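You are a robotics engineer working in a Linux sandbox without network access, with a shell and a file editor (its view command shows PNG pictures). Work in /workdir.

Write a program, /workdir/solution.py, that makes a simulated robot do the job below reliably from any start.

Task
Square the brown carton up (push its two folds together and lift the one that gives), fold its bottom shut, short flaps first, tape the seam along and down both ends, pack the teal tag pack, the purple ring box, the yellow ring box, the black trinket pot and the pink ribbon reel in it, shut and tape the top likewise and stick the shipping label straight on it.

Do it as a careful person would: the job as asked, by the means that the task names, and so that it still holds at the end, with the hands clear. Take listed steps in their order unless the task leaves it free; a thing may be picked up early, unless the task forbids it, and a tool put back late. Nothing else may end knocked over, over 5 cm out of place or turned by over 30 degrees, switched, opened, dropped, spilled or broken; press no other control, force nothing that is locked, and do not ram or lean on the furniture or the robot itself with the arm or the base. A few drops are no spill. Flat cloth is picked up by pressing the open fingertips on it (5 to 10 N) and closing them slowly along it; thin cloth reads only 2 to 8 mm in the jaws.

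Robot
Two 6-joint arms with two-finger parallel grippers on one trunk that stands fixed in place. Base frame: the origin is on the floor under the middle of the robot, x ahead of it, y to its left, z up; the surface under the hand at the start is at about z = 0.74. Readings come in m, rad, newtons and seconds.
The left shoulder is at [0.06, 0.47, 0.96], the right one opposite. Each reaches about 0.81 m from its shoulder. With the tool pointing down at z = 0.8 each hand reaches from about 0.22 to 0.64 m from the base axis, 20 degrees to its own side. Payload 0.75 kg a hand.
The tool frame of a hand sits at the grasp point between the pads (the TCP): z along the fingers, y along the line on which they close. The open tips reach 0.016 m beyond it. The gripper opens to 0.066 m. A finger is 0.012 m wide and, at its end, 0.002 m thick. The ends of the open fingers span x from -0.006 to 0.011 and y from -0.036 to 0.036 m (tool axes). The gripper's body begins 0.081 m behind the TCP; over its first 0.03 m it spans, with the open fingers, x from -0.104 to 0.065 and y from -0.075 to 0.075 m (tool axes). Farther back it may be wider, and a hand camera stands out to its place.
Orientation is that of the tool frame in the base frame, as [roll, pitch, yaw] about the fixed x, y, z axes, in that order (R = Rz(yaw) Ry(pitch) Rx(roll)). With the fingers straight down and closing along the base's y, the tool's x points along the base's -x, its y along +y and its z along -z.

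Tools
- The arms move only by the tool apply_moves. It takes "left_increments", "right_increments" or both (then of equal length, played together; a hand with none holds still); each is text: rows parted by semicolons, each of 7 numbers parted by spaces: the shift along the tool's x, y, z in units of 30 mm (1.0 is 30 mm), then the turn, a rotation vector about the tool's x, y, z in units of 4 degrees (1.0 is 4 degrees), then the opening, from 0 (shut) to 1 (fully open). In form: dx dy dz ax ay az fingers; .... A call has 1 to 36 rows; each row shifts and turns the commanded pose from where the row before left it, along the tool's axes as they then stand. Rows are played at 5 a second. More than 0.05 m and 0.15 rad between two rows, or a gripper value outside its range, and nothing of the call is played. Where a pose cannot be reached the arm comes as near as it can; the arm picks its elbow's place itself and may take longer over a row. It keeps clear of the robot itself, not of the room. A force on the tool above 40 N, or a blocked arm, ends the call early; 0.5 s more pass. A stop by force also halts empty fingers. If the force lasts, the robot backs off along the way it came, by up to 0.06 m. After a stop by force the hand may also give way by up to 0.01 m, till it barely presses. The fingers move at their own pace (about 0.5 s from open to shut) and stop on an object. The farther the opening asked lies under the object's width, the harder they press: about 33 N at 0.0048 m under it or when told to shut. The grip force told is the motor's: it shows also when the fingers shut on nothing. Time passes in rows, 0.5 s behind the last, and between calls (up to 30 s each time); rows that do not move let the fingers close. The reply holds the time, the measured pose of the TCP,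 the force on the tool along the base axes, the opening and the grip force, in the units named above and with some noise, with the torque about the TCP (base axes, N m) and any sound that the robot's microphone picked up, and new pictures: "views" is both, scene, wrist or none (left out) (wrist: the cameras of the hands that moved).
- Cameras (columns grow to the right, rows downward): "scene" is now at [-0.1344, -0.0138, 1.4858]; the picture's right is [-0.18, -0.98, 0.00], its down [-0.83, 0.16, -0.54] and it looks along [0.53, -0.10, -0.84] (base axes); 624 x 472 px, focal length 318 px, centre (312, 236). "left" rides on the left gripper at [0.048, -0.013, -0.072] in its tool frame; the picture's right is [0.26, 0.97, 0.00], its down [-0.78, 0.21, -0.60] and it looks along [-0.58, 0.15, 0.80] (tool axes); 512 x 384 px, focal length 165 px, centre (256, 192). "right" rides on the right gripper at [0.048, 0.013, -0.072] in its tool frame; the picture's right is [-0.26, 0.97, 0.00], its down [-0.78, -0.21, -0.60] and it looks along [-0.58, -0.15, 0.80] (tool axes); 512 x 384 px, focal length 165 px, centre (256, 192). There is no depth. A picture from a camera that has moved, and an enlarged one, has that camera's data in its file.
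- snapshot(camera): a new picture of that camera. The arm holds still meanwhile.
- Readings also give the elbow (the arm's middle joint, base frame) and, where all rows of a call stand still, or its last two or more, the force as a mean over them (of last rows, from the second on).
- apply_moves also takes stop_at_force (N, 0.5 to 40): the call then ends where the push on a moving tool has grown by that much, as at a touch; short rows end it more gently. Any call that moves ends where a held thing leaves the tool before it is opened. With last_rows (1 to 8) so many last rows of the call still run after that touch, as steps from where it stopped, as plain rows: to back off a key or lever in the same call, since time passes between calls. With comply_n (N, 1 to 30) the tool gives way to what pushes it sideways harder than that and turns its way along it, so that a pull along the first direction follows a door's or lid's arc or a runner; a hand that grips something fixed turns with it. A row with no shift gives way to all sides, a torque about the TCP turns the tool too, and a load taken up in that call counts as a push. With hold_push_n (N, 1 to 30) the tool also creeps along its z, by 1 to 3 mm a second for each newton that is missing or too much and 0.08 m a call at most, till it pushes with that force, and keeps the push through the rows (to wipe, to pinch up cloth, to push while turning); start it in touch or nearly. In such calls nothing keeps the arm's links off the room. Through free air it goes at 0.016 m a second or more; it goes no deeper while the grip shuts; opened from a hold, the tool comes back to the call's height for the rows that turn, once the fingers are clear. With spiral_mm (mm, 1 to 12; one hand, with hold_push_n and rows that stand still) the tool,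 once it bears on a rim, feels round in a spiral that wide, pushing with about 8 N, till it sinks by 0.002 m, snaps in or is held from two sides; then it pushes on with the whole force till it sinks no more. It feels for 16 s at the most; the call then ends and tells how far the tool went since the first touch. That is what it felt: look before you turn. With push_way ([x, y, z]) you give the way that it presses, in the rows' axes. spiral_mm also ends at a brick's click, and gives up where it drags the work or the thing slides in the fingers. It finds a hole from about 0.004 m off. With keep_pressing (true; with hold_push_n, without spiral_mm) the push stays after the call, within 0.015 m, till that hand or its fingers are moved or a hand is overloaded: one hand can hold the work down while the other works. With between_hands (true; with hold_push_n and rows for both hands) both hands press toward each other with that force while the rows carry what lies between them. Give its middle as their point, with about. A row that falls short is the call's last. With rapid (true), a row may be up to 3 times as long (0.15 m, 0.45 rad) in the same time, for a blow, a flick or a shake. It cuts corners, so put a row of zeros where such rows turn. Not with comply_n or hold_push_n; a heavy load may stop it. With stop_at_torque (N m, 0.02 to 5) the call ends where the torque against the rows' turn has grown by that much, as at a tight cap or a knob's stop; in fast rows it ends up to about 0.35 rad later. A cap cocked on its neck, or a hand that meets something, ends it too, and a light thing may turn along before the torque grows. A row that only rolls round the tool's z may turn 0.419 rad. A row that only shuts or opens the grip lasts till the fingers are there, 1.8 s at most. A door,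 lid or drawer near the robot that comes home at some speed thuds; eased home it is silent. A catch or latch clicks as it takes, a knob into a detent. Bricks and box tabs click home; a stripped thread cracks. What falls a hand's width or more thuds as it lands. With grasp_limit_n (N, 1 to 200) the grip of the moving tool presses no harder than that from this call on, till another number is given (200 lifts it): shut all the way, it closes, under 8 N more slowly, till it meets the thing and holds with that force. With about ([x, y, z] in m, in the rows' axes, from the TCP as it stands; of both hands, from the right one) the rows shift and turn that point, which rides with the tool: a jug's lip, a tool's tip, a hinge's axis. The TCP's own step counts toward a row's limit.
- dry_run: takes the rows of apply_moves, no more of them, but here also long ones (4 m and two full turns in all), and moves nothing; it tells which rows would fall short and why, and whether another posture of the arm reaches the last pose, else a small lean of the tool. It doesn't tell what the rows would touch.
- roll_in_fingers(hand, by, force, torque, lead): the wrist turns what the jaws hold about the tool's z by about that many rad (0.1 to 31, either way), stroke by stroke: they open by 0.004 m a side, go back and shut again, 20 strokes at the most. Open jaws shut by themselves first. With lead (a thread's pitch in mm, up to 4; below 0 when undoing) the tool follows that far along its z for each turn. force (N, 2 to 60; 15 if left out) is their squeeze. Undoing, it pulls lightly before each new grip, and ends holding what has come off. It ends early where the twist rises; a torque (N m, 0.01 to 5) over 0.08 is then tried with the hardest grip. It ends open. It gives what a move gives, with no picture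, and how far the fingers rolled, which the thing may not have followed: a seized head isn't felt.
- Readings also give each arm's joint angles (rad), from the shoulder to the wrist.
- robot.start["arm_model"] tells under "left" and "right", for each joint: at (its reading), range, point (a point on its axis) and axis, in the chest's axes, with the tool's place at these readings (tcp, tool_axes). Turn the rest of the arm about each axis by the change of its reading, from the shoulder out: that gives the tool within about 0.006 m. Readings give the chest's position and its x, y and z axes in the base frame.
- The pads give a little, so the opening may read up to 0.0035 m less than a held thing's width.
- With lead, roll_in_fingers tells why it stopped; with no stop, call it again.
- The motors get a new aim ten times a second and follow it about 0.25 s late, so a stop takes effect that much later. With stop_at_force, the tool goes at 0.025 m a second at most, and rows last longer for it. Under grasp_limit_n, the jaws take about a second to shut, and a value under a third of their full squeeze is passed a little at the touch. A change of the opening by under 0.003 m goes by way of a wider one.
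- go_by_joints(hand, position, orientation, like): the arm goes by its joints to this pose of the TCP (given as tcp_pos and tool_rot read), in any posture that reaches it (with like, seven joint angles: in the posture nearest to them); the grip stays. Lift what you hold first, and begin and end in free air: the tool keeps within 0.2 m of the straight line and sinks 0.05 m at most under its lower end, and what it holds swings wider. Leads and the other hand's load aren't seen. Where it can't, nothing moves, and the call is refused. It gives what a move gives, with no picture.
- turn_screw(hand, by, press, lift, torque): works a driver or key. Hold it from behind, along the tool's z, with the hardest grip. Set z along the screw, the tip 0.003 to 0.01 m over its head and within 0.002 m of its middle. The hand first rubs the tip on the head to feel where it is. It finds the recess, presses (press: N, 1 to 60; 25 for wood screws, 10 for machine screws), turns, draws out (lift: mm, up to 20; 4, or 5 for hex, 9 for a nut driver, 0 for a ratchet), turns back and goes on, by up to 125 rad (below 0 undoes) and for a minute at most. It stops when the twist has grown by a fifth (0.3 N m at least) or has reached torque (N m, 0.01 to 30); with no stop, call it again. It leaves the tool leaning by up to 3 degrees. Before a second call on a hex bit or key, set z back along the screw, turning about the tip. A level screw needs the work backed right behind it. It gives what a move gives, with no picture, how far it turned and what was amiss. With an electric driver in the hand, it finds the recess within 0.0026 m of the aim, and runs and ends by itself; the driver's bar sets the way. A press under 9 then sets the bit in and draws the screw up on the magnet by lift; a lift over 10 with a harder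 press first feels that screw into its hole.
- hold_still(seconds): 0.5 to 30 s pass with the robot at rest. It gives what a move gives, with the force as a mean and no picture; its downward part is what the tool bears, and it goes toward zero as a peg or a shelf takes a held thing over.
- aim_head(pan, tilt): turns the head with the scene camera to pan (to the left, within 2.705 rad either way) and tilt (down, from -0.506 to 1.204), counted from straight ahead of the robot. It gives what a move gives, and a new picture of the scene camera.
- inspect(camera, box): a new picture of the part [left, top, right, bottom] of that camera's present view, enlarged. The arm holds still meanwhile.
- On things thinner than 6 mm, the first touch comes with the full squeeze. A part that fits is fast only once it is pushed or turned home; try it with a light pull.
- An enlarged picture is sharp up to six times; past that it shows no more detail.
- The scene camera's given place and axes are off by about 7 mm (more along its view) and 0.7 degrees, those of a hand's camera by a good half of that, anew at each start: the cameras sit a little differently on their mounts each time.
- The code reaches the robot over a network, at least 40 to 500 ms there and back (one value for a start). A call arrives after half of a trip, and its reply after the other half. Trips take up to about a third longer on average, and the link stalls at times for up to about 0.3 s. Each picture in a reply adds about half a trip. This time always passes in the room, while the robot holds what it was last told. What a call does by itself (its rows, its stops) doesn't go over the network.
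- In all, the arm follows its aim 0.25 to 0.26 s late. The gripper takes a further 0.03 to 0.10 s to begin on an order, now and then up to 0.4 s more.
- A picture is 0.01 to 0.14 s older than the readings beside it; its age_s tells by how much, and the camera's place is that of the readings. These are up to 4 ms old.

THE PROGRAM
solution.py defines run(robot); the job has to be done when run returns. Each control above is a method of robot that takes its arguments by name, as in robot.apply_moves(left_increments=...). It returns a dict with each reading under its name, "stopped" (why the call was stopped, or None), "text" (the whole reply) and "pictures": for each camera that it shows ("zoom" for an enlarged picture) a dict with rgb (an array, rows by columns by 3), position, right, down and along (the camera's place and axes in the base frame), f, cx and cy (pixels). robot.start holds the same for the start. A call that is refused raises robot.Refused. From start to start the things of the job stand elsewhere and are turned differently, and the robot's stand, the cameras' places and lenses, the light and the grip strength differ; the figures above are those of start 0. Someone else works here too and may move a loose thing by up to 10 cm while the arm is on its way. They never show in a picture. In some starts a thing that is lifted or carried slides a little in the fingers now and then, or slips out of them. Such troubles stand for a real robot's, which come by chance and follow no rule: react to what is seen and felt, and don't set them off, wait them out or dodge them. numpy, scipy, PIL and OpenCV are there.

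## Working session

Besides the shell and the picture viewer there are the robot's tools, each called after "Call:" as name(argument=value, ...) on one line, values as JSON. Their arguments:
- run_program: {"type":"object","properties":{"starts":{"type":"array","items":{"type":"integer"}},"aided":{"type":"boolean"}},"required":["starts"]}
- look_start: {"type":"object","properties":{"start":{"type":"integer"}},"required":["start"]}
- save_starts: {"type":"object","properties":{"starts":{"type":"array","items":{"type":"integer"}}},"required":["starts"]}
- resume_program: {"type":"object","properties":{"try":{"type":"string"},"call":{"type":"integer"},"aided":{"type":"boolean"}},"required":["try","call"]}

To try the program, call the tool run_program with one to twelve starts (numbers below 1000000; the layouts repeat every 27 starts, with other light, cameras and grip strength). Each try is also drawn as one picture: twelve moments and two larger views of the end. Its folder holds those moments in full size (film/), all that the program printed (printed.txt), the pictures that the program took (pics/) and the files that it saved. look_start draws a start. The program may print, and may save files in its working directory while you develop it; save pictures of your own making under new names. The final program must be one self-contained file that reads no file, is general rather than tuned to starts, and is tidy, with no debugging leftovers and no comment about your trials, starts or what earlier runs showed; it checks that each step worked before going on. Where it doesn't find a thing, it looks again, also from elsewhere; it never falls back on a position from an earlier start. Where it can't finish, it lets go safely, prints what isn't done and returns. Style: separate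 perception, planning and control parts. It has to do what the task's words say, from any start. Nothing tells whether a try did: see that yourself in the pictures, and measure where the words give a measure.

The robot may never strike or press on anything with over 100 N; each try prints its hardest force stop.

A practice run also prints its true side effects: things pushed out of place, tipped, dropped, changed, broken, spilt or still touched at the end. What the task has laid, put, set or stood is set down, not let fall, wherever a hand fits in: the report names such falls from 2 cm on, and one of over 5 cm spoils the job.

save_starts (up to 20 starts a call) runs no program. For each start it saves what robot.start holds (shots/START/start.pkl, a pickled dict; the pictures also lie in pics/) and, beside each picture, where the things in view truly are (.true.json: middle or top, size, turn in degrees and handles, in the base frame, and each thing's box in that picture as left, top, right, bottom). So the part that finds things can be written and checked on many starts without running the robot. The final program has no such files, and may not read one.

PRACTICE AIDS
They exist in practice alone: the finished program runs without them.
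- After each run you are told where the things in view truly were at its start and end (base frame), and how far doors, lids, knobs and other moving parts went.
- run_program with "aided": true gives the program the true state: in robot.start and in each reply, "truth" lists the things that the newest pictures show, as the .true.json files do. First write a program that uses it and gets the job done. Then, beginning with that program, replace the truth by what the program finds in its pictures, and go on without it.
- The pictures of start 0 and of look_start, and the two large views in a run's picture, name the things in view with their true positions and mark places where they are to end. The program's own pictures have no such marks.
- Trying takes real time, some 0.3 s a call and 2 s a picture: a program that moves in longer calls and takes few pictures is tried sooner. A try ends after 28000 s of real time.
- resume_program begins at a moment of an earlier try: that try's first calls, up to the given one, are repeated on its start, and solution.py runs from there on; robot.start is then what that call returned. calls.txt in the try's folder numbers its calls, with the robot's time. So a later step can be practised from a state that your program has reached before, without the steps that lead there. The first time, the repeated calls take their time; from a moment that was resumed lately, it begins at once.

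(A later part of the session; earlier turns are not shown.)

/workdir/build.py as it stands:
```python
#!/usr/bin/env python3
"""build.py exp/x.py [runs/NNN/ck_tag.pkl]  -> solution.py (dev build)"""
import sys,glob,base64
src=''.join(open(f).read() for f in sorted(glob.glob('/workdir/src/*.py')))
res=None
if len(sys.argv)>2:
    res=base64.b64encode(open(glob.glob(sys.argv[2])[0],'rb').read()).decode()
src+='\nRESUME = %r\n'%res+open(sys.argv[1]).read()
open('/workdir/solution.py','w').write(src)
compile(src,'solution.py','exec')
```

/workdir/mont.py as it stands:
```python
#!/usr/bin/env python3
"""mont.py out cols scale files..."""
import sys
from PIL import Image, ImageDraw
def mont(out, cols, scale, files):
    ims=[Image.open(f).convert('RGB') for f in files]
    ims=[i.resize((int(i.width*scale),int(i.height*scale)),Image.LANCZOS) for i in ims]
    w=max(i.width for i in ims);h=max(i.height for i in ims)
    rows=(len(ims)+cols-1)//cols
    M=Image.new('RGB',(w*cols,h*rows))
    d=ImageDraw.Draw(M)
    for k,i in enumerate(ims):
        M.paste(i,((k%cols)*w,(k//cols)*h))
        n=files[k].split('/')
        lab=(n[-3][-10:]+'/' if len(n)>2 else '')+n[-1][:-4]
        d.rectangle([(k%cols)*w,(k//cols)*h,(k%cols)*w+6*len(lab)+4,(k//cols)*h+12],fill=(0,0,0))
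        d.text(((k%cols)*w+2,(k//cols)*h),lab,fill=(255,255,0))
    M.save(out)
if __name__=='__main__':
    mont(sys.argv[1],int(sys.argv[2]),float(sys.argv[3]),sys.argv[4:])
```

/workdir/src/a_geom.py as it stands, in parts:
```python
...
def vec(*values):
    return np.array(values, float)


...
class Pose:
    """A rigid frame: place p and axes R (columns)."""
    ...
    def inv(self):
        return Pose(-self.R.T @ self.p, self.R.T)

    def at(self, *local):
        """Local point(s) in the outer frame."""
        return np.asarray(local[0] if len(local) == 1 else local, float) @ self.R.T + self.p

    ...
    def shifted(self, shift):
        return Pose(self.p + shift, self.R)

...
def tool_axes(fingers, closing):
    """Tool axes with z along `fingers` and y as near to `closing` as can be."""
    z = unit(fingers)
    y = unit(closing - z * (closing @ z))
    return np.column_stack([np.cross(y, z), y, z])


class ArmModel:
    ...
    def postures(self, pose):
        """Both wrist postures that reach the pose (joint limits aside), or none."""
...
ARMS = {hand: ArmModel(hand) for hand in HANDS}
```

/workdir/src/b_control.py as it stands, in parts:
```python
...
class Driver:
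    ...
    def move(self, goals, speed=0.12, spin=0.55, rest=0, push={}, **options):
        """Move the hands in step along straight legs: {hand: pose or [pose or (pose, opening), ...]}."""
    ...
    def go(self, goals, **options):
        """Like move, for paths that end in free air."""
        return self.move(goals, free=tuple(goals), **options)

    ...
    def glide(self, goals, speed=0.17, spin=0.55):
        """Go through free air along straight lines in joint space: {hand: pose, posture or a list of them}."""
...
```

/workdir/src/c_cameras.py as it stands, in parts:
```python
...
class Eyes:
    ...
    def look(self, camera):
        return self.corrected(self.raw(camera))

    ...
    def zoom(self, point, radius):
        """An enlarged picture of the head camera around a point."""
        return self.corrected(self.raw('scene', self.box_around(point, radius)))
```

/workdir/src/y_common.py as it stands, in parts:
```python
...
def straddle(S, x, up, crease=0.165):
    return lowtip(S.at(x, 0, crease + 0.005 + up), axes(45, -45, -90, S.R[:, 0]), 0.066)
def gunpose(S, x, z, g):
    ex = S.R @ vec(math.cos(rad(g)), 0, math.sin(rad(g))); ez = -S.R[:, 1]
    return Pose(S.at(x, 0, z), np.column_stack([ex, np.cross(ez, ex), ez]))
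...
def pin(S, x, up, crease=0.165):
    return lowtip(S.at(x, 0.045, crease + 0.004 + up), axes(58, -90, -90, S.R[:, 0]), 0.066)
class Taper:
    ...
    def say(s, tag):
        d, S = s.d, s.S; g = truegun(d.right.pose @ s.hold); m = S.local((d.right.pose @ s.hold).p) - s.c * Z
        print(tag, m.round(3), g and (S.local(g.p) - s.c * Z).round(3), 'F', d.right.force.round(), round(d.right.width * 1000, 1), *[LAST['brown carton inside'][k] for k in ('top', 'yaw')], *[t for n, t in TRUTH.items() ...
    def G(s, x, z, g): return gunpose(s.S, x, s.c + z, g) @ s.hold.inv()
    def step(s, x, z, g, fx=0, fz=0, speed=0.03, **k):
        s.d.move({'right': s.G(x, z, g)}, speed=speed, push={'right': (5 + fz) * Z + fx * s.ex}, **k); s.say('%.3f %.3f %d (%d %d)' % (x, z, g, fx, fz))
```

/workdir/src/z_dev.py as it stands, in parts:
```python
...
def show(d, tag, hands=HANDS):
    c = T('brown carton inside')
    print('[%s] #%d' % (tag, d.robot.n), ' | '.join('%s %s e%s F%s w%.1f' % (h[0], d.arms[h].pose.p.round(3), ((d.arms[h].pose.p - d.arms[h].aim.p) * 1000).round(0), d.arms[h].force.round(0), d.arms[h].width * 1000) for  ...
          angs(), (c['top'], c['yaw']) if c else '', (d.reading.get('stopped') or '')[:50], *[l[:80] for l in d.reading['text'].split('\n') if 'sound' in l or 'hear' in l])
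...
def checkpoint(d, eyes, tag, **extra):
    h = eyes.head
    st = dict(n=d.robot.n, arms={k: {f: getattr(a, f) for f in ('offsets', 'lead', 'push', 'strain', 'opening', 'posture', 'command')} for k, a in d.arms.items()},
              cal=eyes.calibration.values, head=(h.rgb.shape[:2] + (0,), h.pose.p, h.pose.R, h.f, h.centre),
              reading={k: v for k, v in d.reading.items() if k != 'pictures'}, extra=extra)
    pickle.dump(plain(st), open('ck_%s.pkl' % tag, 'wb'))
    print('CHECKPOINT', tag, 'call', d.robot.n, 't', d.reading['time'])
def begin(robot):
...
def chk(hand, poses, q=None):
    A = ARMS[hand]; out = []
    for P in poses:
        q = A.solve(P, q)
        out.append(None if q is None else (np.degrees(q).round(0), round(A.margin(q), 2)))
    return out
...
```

```bash
cd /workdir && cat > exp/e42.py <<'EOF'
def run(robot):
    d,eyes,st=begin(robot)
    S=st['S']@Pose((-0.0035,-0.006,0)); t=Taper(d,S,st['hold'])
    t.step(0.1255,-0.045,270,0,0)
    t.step(0.1255,-0.045,270,-6,0,rest=2); t.step(0.1255,-0.035,270,-6,0,speed=0.015)
    t.step(0.1255,-0.035,270,-7.5,0,rest=2); t.step(0.1255,-0.025,270,-7.5,0,speed=0.015)
    t.step(0.1255,-0.025,270,-9,0,rest=2); t.step(0.1255,-0.015,270,-9,0,speed=0.015)
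    t.step(0.1255,-0.015,270,-10.5,0,rest=2); t.step(0.1255,-0.005,270,-10.5,0,speed=0.015)
    t.step(0.1255,-0.025,270,-9,0,speed=0.015); t.step(0.1255,-0.05,270,-9,0,speed=0.015); t.step(0.1255,-0.03,270,-9,0,speed=0.015); t.step(0.1255,-0.005,270,-9,0,speed=0.015)
    t.step(0.128,0.004,270,0,0)
    t.step(0.128,0.024,272,0,0)
    t.step(0.112,0.024,272,0,0)
    t.step(0.112,0.0155,272,0,-8,rest=1)
    t.step(0.09,0.0155,272,-2,-8)
    t.step(0.03,0.0155,272,-2,-8)
    up=straddle(S,-0.075,0.05)
    d.go({'left':[up,up.shifted(vec(-0.03,0.12,0.02))]})
    eyes.zoom(S.at(0.06,0,0.165),0.1)
    P=Pose(S.at(0.17,0.13,0.2),tool_axes(vec(0.3,-0.6,-0.75),X))
    print(chk('left',[P]))
    d.glide({'left':P}); eyes.look('left')
EOF
./build.py exp/e42.py runs/054_start7/ck_beside.pkl
```

```text
(no output)
```

Call:
resume_program(try="054_start7", call=266, aided=true)

```text
start 7: the program ran to its end; ended at 370 s after 44 calls; force stops 0; side effects: tape gun is still touched; picture: runs/059_start7/film.png
truly, at the start (base frame, m): brown carton middle [0.419, -0.052, 0.742], turned -85.0 degrees; teal tag pack middle [0.54, 0.212, 0.76], turned -90.0 degrees; brown carton inside top [0.379, -0.055, 0.818], turned -85.0 degrees; purple ring box middle [0.369, 0.262, 0.768], turned -90.0 degrees; yellow ring box middle [0.369, 0.162, 0.768], turned -90.0 degrees; black trinket pot middle [0.456, 0.262, 0.771], turned -90.0 degrees; pink ribbon reel middle [0.456, 0.162, 0.761], turned -90.0 degrees; shipping label middle [0.66, 0.194, 0.815], turned -89.0 degrees; brown carton left bottom flap middle [0.336, -0.023, 0.748], turned to 0.0 degrees (shut 90.0, open 0.0); brown carton front bottom flap middle [0.335, -0.058, 0.742], turned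 to 0.0 degrees (shut 90.0, open 0.0); black work board middle [0.454, 0.212, 0.744], turned -90.0 degrees; brown carton left wall middle [0.416, -0.017, 0.748], turned to 2.0 degrees (shut 90.0, open 0.0); brown carton back bottom flap middle [0.347, -0.208, 0.751], turned to 0.0 degrees (shut 90.0, open 0.0); brown carton back wall middle [0.431, -0.201, 0.751], turned to 178.0 degrees (shut 90.0, open 0.0); brown carton left top flap middle [0.496, -0.01, 0.748], turned to 0.0 degrees (shut 90.0, open 0.0); brown carton front top flap middle [0.502, -0.045, 0.742], turned to 0.0 degrees (shut 90.0, open 0.0)
truly, at the end (base frame, m): brown carton middle [0.38, -0.027, 0.861], turned 176.0 degrees; teal tag pack middle [0.54, 0.212, 0.76], turned -90.0 degrees; brown carton inside top [0.375, -0.103, 0.901], turned 176.0 degrees; purple ring box middle [0.369, 0.262, 0.768], turned -90.0 degrees; yellow ring box middle [0.369, 0.162, 0.768], turned -90.0 degrees; black trinket pot middle [0.456, 0.262, 0.771], turned -90.0 degrees; pink ribbon reel middle [0.456, 0.162, 0.761], turned -90.0 degrees; shipping label middle [0.66, 0.194, 0.815], turned -89.0 degrees; red tape gun middle [0.444, -0.108, 1.064], turned -33.0 degrees; brown carton left wall middle [0.483, -0.11, 0.861], turned to 87.4 degrees (shut 90.0, open 0.0); brown carton left bottom flap middle [0.446, -0.106, 0.903], turned to 90.0 degrees (shut 90.0, open 0.0); brown carton front bottom flap middle [0.378, -0.065, 0.907], turned to 90.3 degrees (shut 90.0, open 0.0); brown carton back bottom flap middle [0.366, -0.141, 0.907], turned to 90.3 degrees (shut 90.0, open 0.0); brown carton left top flap middle [0.484, -0.111, 0.781], turned to -1.1 degrees (shut 90.0, open 0.0); brown carton right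 bottom flap middle [0.298, -0.1, 0.903], turned to 90.0 degrees (shut 90.0, open 0.0); brown carton front top flap middle [0.38, -0.031, 0.778], turned to 6.9 degrees (shut 90.0, open 0.0)
truly, parts that move: brown carton left bottom flap turns from 90 (shut) to 0 (open) degrees: 0 at the start, 0 to 90 on the way, 90 at the end; brown carton front bottom flap turns from 90 (shut) to 0 (open) degrees: 0 at the start, 0 to 90.3 on the way, 90.3 at the end; brown carton left wall turns from 90 (shut) to 0 (open) degrees: 2 at the start, 2 to 87.4 on the way, 87.4 at the end; brown carton back bottom flap turns from 90 (shut) to 0 (open) degrees: 0 at the start, 0 to 90.3 on the way, 90.3 at the end; brown carton back wall turns from 90 (shut) to 0 (open) degrees: 178 at the start, 92.5 to 178 on the way, 92.6 at the end; brown carton left top flap turns from 90 (shut) to 0 (open) degrees: 0 at the start, -1.1 to 0 on the way, -1.1 at the end; brown carton front top flap turns from 90 (shut) to 0 (open) degrees: 0 at the start, 0 to 6.9 on the way, 6.9 at the end; brown carton right bottom flap turns from 90 (shut) to 0 (open) degrees: 90 at the start, 90 to 90 on the way, 90 at the end
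0.126 -0.045 270 (0 0) [ 0.132  0.002 -0.045] [ 0.131  0.006 -0.045] F [ 8.  3. -4.] 21.9 [0.376, -0.102, 0.901] 176.0
0.126 -0.045 270 (-6 0) [ 0.126  0.005 -0.043] [ 0.124  0.009 -0.043] F [11.  3. -3.] 21.9 [0.376, -0.102, 0.901] 176.0
0.126 -0.035 270 (-6 0) [ 0.124  0.005 -0.036] [ 0.124  0.006 -0.036] F [ 4. -1. -6.] 21.9 [0.376, -0.102, 0.901] 176.0
0.126 -0.035 270 (-7 0) [ 0.124  0.005 -0.034] [ 0.125  0.006 -0.035] F [ 7.  0. -7.] 21.9 [0.376, -0.102, 0.901] 176.0 heard: rip
0.126 -0.025 270 (-7 0) [ 0.124  0.005 -0.024] [ 0.125  0.006 -0.026] F [ 5. -0. -7.] 22.0 [0.375, -0.102, 0.901] 176.0
0.126 -0.025 270 (-9 0) [ 0.124  0.006 -0.022] [ 0.124  0.007 -0.023] F [ 7. -0. -6.] 22.0 [0.375, -0.102, 0.901] 176.0
0.126 -0.015 270 (-9 0) [ 0.123  0.006 -0.013] [ 0.123  0.008 -0.015] F [ 5. -1. -7.] 22.0 [0.375, -0.101, 0.901] 176.0 heard: rip
0.126 -0.015 270 (-10 0) [ 0.121  0.009 -0.011] [ 0.125  0.008 -0.012] F [10.  2. -5.] 22.0 [0.375, -0.101, 0.901] 176.0
0.126 -0.005 270 (-10 0) [ 0.119  0.009 -0.002] [ 0.126  0.01  -0.003] F [ 4. -2. -8.] 22.1 [0.375, -0.101, 0.901] 176.0
0.126 -0.025 270 (-9 0) [ 0.12   0.012 -0.018] [ 0.124  0.015 -0.019] F [ 6. -0. -1.] 22.1 [0.375, -0.101, 0.901] 176.0
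0.126 -0.050 270 (-9 0) [ 0.119  0.011 -0.041] [ 0.124  0.014 -0.042] F [ 3. -0. -2.] 22.1 [0.375, -0.101, 0.901] 176.0 heard: rip, rip
0.126 -0.030 270 (-9 0) [ 0.119  0.01  -0.023] [ 0.126  0.011 -0.024] F [ 3. -2. -7.] 22.1 [0.375, -0.101, 0.901] 176.0 heard: rip
0.126 -0.005 270 (-9 0) [ 0.119  0.011 -0.001] [ 0.126  0.011 -0.002] F [ 4. -1. -8.] 22.1 [0.375, -0.101, 0.901] 176.0 heard: rip
0.128 0.004 270 (0 0) [0.131 0.002 0.01 ] [0.131 0.011 0.009] F [-3. -1. -4.] 21.7 [0.375, -0.101, 0.901] 176.0
0.128 0.024 272 (0 0) [0.13  0.001 0.025] [0.13  0.009 0.023] F [ 1.  0. -6.] 21.7 [0.375, -0.101, 0.901] 176.0
0.112 0.024 272 (0 0) [0.116 0.003 0.026] [0.114 0.007 0.025] F [ 8.  4. -2.] 21.7 [0.375, -0.101, 0.901] 176.0
0.112 0.015 272 (0 -8) [ 0.118 -0.002  0.011] [0.117 0.003 0.01 ] F [ 7.  3. -0.] 21.7 [0.375, -0.101, 0.901] 176.0 heard: rip
0.090 0.015 272 (-2 -8) [ 0.111 -0.012  0.01 ] [0.118 0.002 0.007] F [12.  1.  1.] 22.4 [0.375, -0.101, 0.901] 176.0
0.030 0.015 272 (-2 -8) [0.031 0.001 0.016] [ 0.027 -0.002  0.015] F [5. 1. 3.] 22.0 [0.375, -0.101, 0.901] 176.0 heard: rip
[(array([-38.,  44.,  54., -24.,  45.,  57.]), np.float64(0.36))]
```

```bash
cd /workdir && ls runs/059_start7/pics; python3 mont.py tmp/m.png 2 1 runs/059_start7/pics/*.png
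```

```text
361_zoom.json
361_zoom.png
364_left.json
364_left.png
```

View /workdir/tmp/m.png

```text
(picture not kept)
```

```bash
cd /workdir; cat lib.py; cat > tmp/c.py <<'EOF'
from geo import *
hold=Pose((-.152,-.030,.099),tool_axes(vec(-.57,0,-.822),Y))
for c in (0.165,0.091):
  for yy in (-0.10,-0.16):
    S=Pose((0.37,yy,0.74))
    for x,z in ((-0.125,-0.05),(-0.15,-0.06)):
        print(c,yy,x,z)
        for g in (335,325,315,305,295,285):
            P=gunpose(S,x,c+z,g)@hold.inv()
            print('   ',g,[np.degrees(q).round().astype(int).tolist() for q in ARMS['right'].postures(P)])
EOF
python3 - < tmp/c.py
```

```text
import glob as _g
for _f in sorted(_g.glob('/workdir/src/*.py')): exec(compile(open(_f).read(),_f,'exec'))
0.165 -0.1 -0.125 -0.05
    335 [[108, 0, 147, -118, 58, -98], [108, 0, 147, 62, -58, 82]]
    325 [[101, -10, 146, -116, 43, -101], [101, -10, 146, 64, -43, 79]]
    315 [[91, -17, 143, -112, 26, -105], [91, -17, 143, 68, -26, 75]]
    305 [[79, -20, 140, -98, 10, -117], [79, -20, 140, 82, -10, 63]]
    295 [[67, -19, 135, 41, 8, 106], [67, -19, 135, -139, -8, -74]]
    285 [[57, -16, 129, 58, 23, 93], [57, -16, 129, -122, -23, -87]]
0.165 -0.1 -0.15 -0.06
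    335 [[114, 4, 146, -113, 61, -98], [114, 4, 146, 67, -61, 82]]
    325 [[107, -7, 146, -112, 48, -100], [107, -7, 146, 68, -48, 80]]
    315 [[97, -15, 144, -109, 32, -104], [97, -15, 144, 71, -32, 76]]
    305 [[86, -19, 141, -101, 16, -111], [86, -19, 141, 79, -16, 69]]
    295 [[74, -20, 137, 2, 4, 149], [74, -20, 137, -178, -4, -31]]
    285 [[62, -17, 132, 57, 18, 96], [62, -17, 132, -123, -18, -84]]
0.165 -0.16 -0.125 -0.05
    335 [[115, -9, 158, -112, 62, -98], [115, -9, 158, 68, -62, 82]]
    325 [[105, -22, 157, -110, 45, -105], [105, -22, 157, 70, -45, 75]]
    315 [[91, -30, 154, -105, 25, -113], [91, -30, 154, 75, -25, 67]]
    305 [[75, -33, 149, -69, 6, -149], [75, -33, 149, 111, -6, 31]]
    295 [[60, -31, 143, 51, 15, 93], [60, -31, 143, -129, -15, -87]]
    285 [[48, -25, 137, 60, 31, 87], [48, -25, 137, -120, -31, -93]]
0.165 -0.16 -0.15 -0.06
    335 [[122, -4, 156, -107, 66, -96], [122, -4, 156, 73, -66, 84]]
    325 [[113, -18, 156, -106, 51, -102], [113, -18, 156, 74, -51, 78]]
    315 [[100, -28, 154, -102, 34, -110], [100, -28, 154, 78, -34, 70]]
    305 [[84, -33, 151, -86, 14, -127], [84, -33, 151, 94, -14, 53]]
    295 [[68, -33, 146, 34, 9, 113], [68, -33, 146, -146, -9, -67]]
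    285 [[53, -28, 141, 59, 26, 90], [53, -28, 141, -121, -26, -90]]
0.091 -0.1 -0.125 -0.05
    335 [[108, 19, 148, -126, 68, -80], [108, 19, 148, 54, -68, 100]]
    325 [[101, 7, 150, -131, 54, -78], [101, 7, 150, 49, -54, 102]]
    315 [[91, -2, 149, -138, 38, -74], [91, -2, 149, 42, -38, 106]]
    305 [[79, -8, 147, -154, 23, -59], [79, -8, 147, 26, -23, 121]]
    295 [[67, -10, 143, 156, 13, -9], [67, -10, 143, -24, -13, 171]]
    285 [[57, -7, 137, 102, 19, 47], [57, -7, 137, -78, -19, -133]]
0.091 -0.1 -0.15 -0.06
    335 [[114, 22, 146, -120, 70, -80], [114, 22, 146, 60, -70, 100]]
    325 [[107, 10, 149, -125, 57, -78], [107, 10, 149, 55, -57, 102]]
    315 [[97, 0, 149, -132, 43, -75], [97, 0, 149, 48, -43, 105]]
    305 [[86, -7, 148, -144, 27, -65], [86, -7, 148, 36, -27, 115]]
    295 [[74, -9, 145, 180, 15, -29], [74, -9, 145, 0, -15, 151]]
    285 [[62, -8, 140, 116, 17, 35], [62, -8, 140, -64, -17, -145]]
0.091 -0.16 -0.125 -0.05
    335 [[115, 16, 159, -122, 73, -73], [115, 16, 159, 58, -73, 107]]
    325 [[105, 0, 161, -129, 58, -75], [105, 0, 161, 51, -58, 105]]
    315 [[91, -13, 161, -139, 39, -73], [91, -13, 161, 41, -39, 107]]
    305 [[75, -20, 158, -163, 21, -53], [75, -20, 158, 17, -21, 127]]
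    295 [[60, -20, 152, 131, 16, 12], [60, -20, 152, -49, -16, -168]]
    285 [[48, -16, 146, 93, 26, 49], [48, -16, 146, -87, -26, -131]]
0.091 -0.16 -0.15 -0.06
    335 [[122, 20, 156, -115, 74, -73], [122, 20, 156, 65, -74, 107]]
    325 [[113, 5, 160, -122, 62, -74], [113, 5, 160, 58, -62, 106]]
    315 [[100, -9, 161, -130, 45, -74], [100, -9, 161, 50, -45, 106]]
    305 [[84, -18, 159, -147, 26, -63], [84, -18, 159, 33, -26, 117]]
    295 [[68, -21, 155, 158, 14, -12], [68, -21, 155, -22, -14, 168]]
    285 [[53, -18, 150, 103, 23, 42], [53, -18, 150, -77, -23, -138]]
```

```bash
cd /workdir && cat > exp/e43.py <<'EOF'
def run(robot):
    d,eyes,st=begin(robot)
    S=st['S']@Pose((-0.0035,-0.007,0)); t=Taper(d,S,st['hold']); c=0.165
    t.step(0.1255,-0.05,270,0,0)
    t.step(0.1255,-0.05,270,-9,0,rest=2); t.step(0.1255,-0.004,270,-9,0,speed=0.025)
    t.step(0.128,0.0,270,0,0)
    t.step(0.126,0.026,272,0,0)
    t.step(0.095,0.026,272,0,0)
    t.step(0.095,0.0155,272,0,-8,rest=1)
    t.step(0.112,0.0155,272,0,-8)
    t.step(0.03,0.0155,280,-2,-8)
    up=straddle(S,-0.075,0.05)
    d.go({'left':[up,up.shifted(vec(-0.03,0.12,0.02))]})
    t.step(0.01,0.0155,290,-2,-8); t.step(0.005,0.0155,325,0,-7); t.step(-0.045,0.0155,320,-2,-8)
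    d.go({'left':[pin(S,0.05,0.06).shifted(0.05*Y),pin(S,0.05,0.02)]}); d.move({'left':pin(S,0.05,0)},speed=0.04,push={'left':-20*Z})
    t.step(-0.08,0.0155,314,-2,-8); t.step(-0.125,0.0155,318,-2,-8); t.step(-0.135,0.008,322,-2,-4); t.step(-0.13,-0.003,327,0,0); t.step(-0.126,-0.003,327,7,0)
    t.step(-0.125,-0.025,327,7,-1); t.step(-0.125,-0.048,327,7,-1)
    eyes.zoom(S.at(-0.08,0,c),0.1)
    checkpoint(d,eyes,'low',S=S,hold=st['hold'],G=st['G'])
    for g in (318,312,307,303): t.step(-0.125,-0.048,g,4,0); print(np.degrees(d.right.joints).round())
    t.step(-0.127,-0.06,303,4,0)
    t.step(-0.15,-0.06,310); t.step(-0.17,-0.04,320)
    d.move({'right':t.G(-0.17,-0.02,325).shifted(-0.08*Y)},push={'right':5*Z},speed=0.05); t.say('away')
    eyes.zoom(S.at(-0.1,0,c-0.02),0.12)
    d.go({'left':pin(S,0.05,0.06).shifted(0.1*Y)}); show(d,'free')
    eyes.zoom(S.at(0,0,c),0.13)
    checkpoint(d,eyes,'taped',S=S,hold=st['hold'],G=st['G'])
    P=Pose(S.at(0.16,0.12,0.2),tool_axes(vec(0.45,-0.6,-0.65),vec(-0.6,-0.8,0.3)))
    for k in (1,-1):
        Q=Pose(P.p,tool_axes(P.R[:,2],k*np.cross(P.R[:,2],vec(1,0.3,0))))
        print(Q.R[:,0],chk('left',[Q]))
        if Q.R[0,0]>0: d.glide({'left':Q}); eyes.look('left')
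EOF
./build.py exp/e43.py runs/054_start7/ck_beside.pkl
```

```text
(no output)
```

Call:
resume_program(try="054_start7", call=266, aided=true)

```text
start 7: the program ran to its end; ended at 404 s after 68 calls; force stops 0; side effects: tape gun is still touched; picture: runs/060_start7/film.png
truly, at the start (base frame, m): brown carton middle [0.419, -0.052, 0.742], turned -85.0 degrees; teal tag pack middle [0.54, 0.212, 0.76], turned -90.0 degrees; brown carton inside top [0.379, -0.055, 0.818], turned -85.0 degrees; purple ring box middle [0.369, 0.262, 0.768], turned -90.0 degrees; yellow ring box middle [0.369, 0.162, 0.768], turned -90.0 degrees; black trinket pot middle [0.456, 0.262, 0.771], turned -90.0 degrees; pink ribbon reel middle [0.456, 0.162, 0.761], turned -90.0 degrees; shipping label middle [0.66, 0.194, 0.815], turned -89.0 degrees; brown carton left bottom flap middle [0.336, -0.023, 0.748], turned to 0.0 degrees (shut 90.0, open 0.0); brown carton front bottom flap middle [0.335, -0.058, 0.742], turned to 0.0 degrees (shut 90.0, open 0.0); black work board middle [0.454, 0.212, 0.744], turned -90.0 degrees; brown carton left wall middle [0.416, -0.017, 0.748], turned to 2.0 degrees (shut 90.0, open 0.0); brown carton back bottom flap middle [0.347, -0.208, 0.751], turned to 0.0 degrees (shut 90.0, open 0.0); brown carton back wall middle [0.431, -0.201, 0.751], turned to 178.0 degrees (shut 90.0, open 0.0); brown carton left top flap middle [0.496, -0.01, 0.748], turned to 0.0 degrees (shut 90.0, open 0.0); brown carton front top flap middle [0.502, -0.045, 0.742], turned to 0.0 degrees (shut 90.0, open 0.0)
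truly, at the end (base frame, m): brown carton middle [0.38, -0.033, 0.861], turned 176.0 degrees; teal tag pack middle [0.54, 0.212, 0.76], turned -90.0 degrees; brown carton inside top [0.375, -0.11, 0.901], turned 176.0 degrees; purple ring box middle [0.369, 0.262, 0.768], turned -90.0 degrees; yellow ring box middle [0.369, 0.162, 0.768], turned -90.0 degrees; black trinket pot middle [0.456, 0.262, 0.771], turned -90.0 degrees; pink ribbon reel middle [0.456, 0.162, 0.761], turned -90.0 degrees; shipping label middle [0.66, 0.194, 0.815], turned -89.0 degrees; red tape gun middle [0.121, -0.175, 1.002], turned -7.0 degrees; brown carton left bottom flap middle [0.445, -0.113, 0.903], turned to 90.0 degrees (shut 90.0, open 0.0); brown carton left wall middle [0.483, -0.117, 0.861], turned to 87.5 degrees (shut 90.0, open 0.0); brown carton front bottom flap middle [0.377, -0.071, 0.907], turned to 90.3 degrees (shut 90.0, open 0.0); brown carton left top flap middle [0.484, -0.117, 0.782], turned to -1.1 degrees (shut 90.0, open 0.0); brown carton back bottom flap middle [0.366, -0.148, 0.907], turned to 89.9 degrees (shut 90.0, open 0.0); brown carton front top flap middle [0.38, -0.034, 0.778], turned to 1.7 degrees (shut 90.0, open 0.0); brown carton right wall middle [0.26, -0.103, 0.861], turned to 87.5 degrees (shut 90.0, open 0.0)
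truly, parts that move: brown carton left bottom flap turns from 90 (shut) to 0 (open) degrees: 0 at the start, 0 to 90 on the way, 90 at the end; brown carton front bottom flap turns from 90 (shut) to 0 (open) degrees: 0 at the start, 0 to 90.3 on the way, 90.3 at the end; brown carton left wall turns from 90 (shut) to 0 (open) degrees: 2 at the start, 2 to 87.5 on the way, 87.5 at the end; brown carton back bottom flap turns from 90 (shut) to 0 (open) degrees: 0 at the start, 0 to 90.3 on the way, 89.9 at the end; brown carton back wall turns from 90 (shut) to 0 (open) degrees: 178 at the start, 92.5 to 178 on the way, 92.5 at the end; brown carton left top flap turns from 90 (shut) to 0 (open) degrees: 0 at the start, -1.1 to 0 on the way, -1.1 at the end; brown carton front top flap turns from 90 (shut) to 0 (open) degrees: 0 at the start, 0 to 3 on the way, 1.7 at the end; brown carton right bottom flap turns from 90 (shut) to 0 (open) degrees: 90 at the start, 90 to 90 on the way, 90 at the end
 -0.002  0.015] F [ 1. -1. -3.] 21.7 [0.375, -0.108, 0.901] 176.0
-0.080 0.015 314 (-2 -8) [-0.076 -0.001  0.016] [-0.076 -0.004  0.013] F [ 1.  1. -2.] 21.7 [0.375, -0.108, 0.901] 176.0 heard: snap, rip
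-0.125 0.015 318 (-2 -8) [-0.126 -0.002  0.007] [-0.123 -0.005  0.005] F [ 1.  0. -2.] 21.7 [0.375, -0.108, 0.901] 176.0 heard: rip
-0.135 0.008 322 (-2 -4) [-0.134  0.001  0.003] [-0.133 -0.003 -0.   ] F [ 1.  0. -2.] 21.7 [0.375, -0.108, 0.901] 176.0
-0.130 -0.003 327 (0 0) [-0.129  0.002 -0.002] [-0.127 -0.002 -0.005] F [-0.  0. -1.] 21.7 [0.375, -0.108, 0.901] 176.0
-0.126 -0.003 327 (7 0) [-0.121  0.    -0.001] [-0.128 -0.004 -0.012] F [-8.  4. -4.] 22.4 [0.375, -0.108, 0.901] 176.0 heard: rip
-0.125 -0.025 327 (7 -1) [-0.119 -0.003 -0.026] [-0.129 -0.009 -0.038] F [-6.  2. -2.] 22.8 [0.375, -0.108, 0.901] 176.0 heard: rip
-0.125 -0.048 327 (7 -1) [-0.117 -0.003 -0.048] [-0.127 -0.012 -0.06 ] F [-6.  1. -1.] 22.9 [0.375, -0.108, 0.901] 176.0
CHECKPOINT low call 311 t 378.4
-0.125 -0.048 318 (4 0) [-0.115 -0.002 -0.046] [-0.129 -0.01  -0.058] F [-3.  0. -8.] 23.0 [0.375, -0.108, 0.901] 176.0
[ 95. -12. 142.  72. -37.  74.]
-0.125 -0.048 312 (4 0) [-0.116 -0.001 -0.046] [-0.129 -0.012 -0.056] F [-3.  0. -8.] 23.0 [0.375, -0.108, 0.901] 176.0 heard: snap
[ 89. -16. 140.  76. -27.  70.]
-0.125 -0.048 307 (4 0) [-0.117 -0.001 -0.045] [-0.132 -0.009 -0.054] F [-3.  1. -6.] 23.0 [0.375, -0.108, 0.901] 176.0
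[ 84. -17. 138.  82. -20.  65.]
-0.125 -0.048 303 (4 0) [-0.118  0.002 -0.043] [-0.133 -0.007 -0.051] F [-4.  1. -3.] 23.0 [0.375, -0.108, 0.901] 176.0
[ 80. -19. 137.  90. -13.  58.]
-0.127 -0.060 303 (4 0) [-0.125  0.006 -0.053] [-0.14  -0.004 -0.061] F [-5.  1.  2.] 22.9 [0.375, -0.108, 0.901] 176.0
-0.150 -0.060 310 (0 0) [-0.141 -0.001 -0.058] [-0.155 -0.008 -0.068] F [ 1.  1. -2.] 22.9 [0.375, -0.108, 0.901] 176.0
-0.170 -0.040 320 (0 0) [-0.161 -0.    -0.039] [-0.173 -0.008 -0.052] F [ 2. -3. -5.] 22.9 [0.375, -0.108, 0.901] 176.0
away [-0.156 -0.078 -0.017] [-0.166 -0.087 -0.03 ] F [-1.  5. -5.] 22.7 [0.375, -0.108, 0.901] 176.0
[free] #330 l [0.428 0.043 0.982] e[ 1.  0. -1.] F[ 4. -3.  0.] w66.1 | r [ 0.077 -0.163  1.013] e[ 5. -1. -1.] F[-2.  4. -4.] w22.7 fbf=90 rbf=90 bbf=90 ftf=2 rw=88 ltf=-1 bw=92 ([0.375, -0.11, 0.901], 176.0) 
CHECKPOINT taped call 331 t 399.3
[0.8697 0.4608 0.1768] [(array([-42.,  39.,  67., -19.,  26., 128.]), np.float64(0.46))]
[-0.8697 -0.4608 -0.1768] [(array([-42.,  39.,  67., -19.,  26., -52.]), np.float64(0.46))]
```

```bash
cd /workdir && head -14 runs/060_start7/printed.txt | cut -c1-200; python3 mont.py tmp/m.png 2 1 runs/060_start7/pics/*.png
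```

```text
0.126 -0.050 270 (0 0) [ 0.131  0.001 -0.051] [ 0.128  0.004 -0.049] F [ 8.  3. -4.] 21.9 [0.376, -0.102, 0.901] 176.0
0.126 -0.050 270 (-9 0) [ 0.124  0.007 -0.048] [ 0.124  0.012 -0.049] F [12.  3. -4.] 22.0 [0.376, -0.102, 0.901] 176.0
0.126 -0.004 270 (-9 0) [ 0.121  0.006 -0.001] [ 0.125  0.006 -0.002] F [ 5. -1. -7.] 21.9 [0.375, -0.102, 0.901] 176.0 heard: rip, rip
0.128 0.000 270 (0 0) [ 0.132 -0.002  0.006] [0.132 0.    0.006] F [-3. -2. -4.] 21.7 [0.376, -0.101, 0.901] 176.0
0.126 0.026 272 (0 0) [0.127 0.    0.027] [0.126 0.005 0.026] F [ 2.  1. -7.] 21.7 [0.376, -0.101, 0.901] 176.0
0.095 0.026 272 (0 0) [0.098 0.002 0.028] [0.096 0.005 0.027] F [ 8.  4. -2.] 21.7 [0.376, -0.101, 0.901] 176.0
0.095 0.015 272 (0 -8) [ 0.095 -0.     0.015] [0.095 0.002 0.015] F [3. 2. 2.] 21.7 [0.376, -0.101, 0.901] 176.0 heard: rip
0.112 0.015 272 (0 -8) [ 0.11  -0.002  0.014] [0.109 0.002 0.014] F [-6. -2. -1.] 21.7 [0.376, -0.101, 0.901] 176.0
0.030 0.015 280 (-2 -8) [ 0.031 -0.001  0.016] [ 0.031 -0.003  0.015] F [6. 2. 2.] 21.7 [0.376, -0.101, 0.901] 176.0 heard: rip, rip
0.010 0.015 290 (-2 -8) [ 0.01  -0.001  0.016] [ 0.01  -0.003  0.015] F [3. 3. 1.] 21.7 [0.375, -0.106, 0.901] 176.0 heard: rip
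0.005 0.015 325 (0 -7) [ 0.009 -0.003  0.016] [ 0.012 -0.004  0.015] F [0. 0. 1.] 21.7 [0.375, -0.108, 0.901] 176.0
-0.045 0.015 320 (-2 -8) [-0.042  0.     0.017] [-0.04  -0.002  0.015] F [ 1. -1. -3.] 21.7 [0.375, -0.108, 0.901] 176.0
-0.080 0.015 314 (-2 -8) [-0.076 -0.001  0.016] [-0.076 -0.004  0.013] F [ 1.  1. -2.] 21.7 [0.375, -0.108, 0.901] 176.0 heard: snap, rip
-0.125 0.015 318 (-2 -8) [-0.126 -0.002  0.007] [-0.123 -0.005  0.005] F [ 1.  0. -2.] 21.7 [0.375, -0.108, 0.901] 176.0 heard: rip
```

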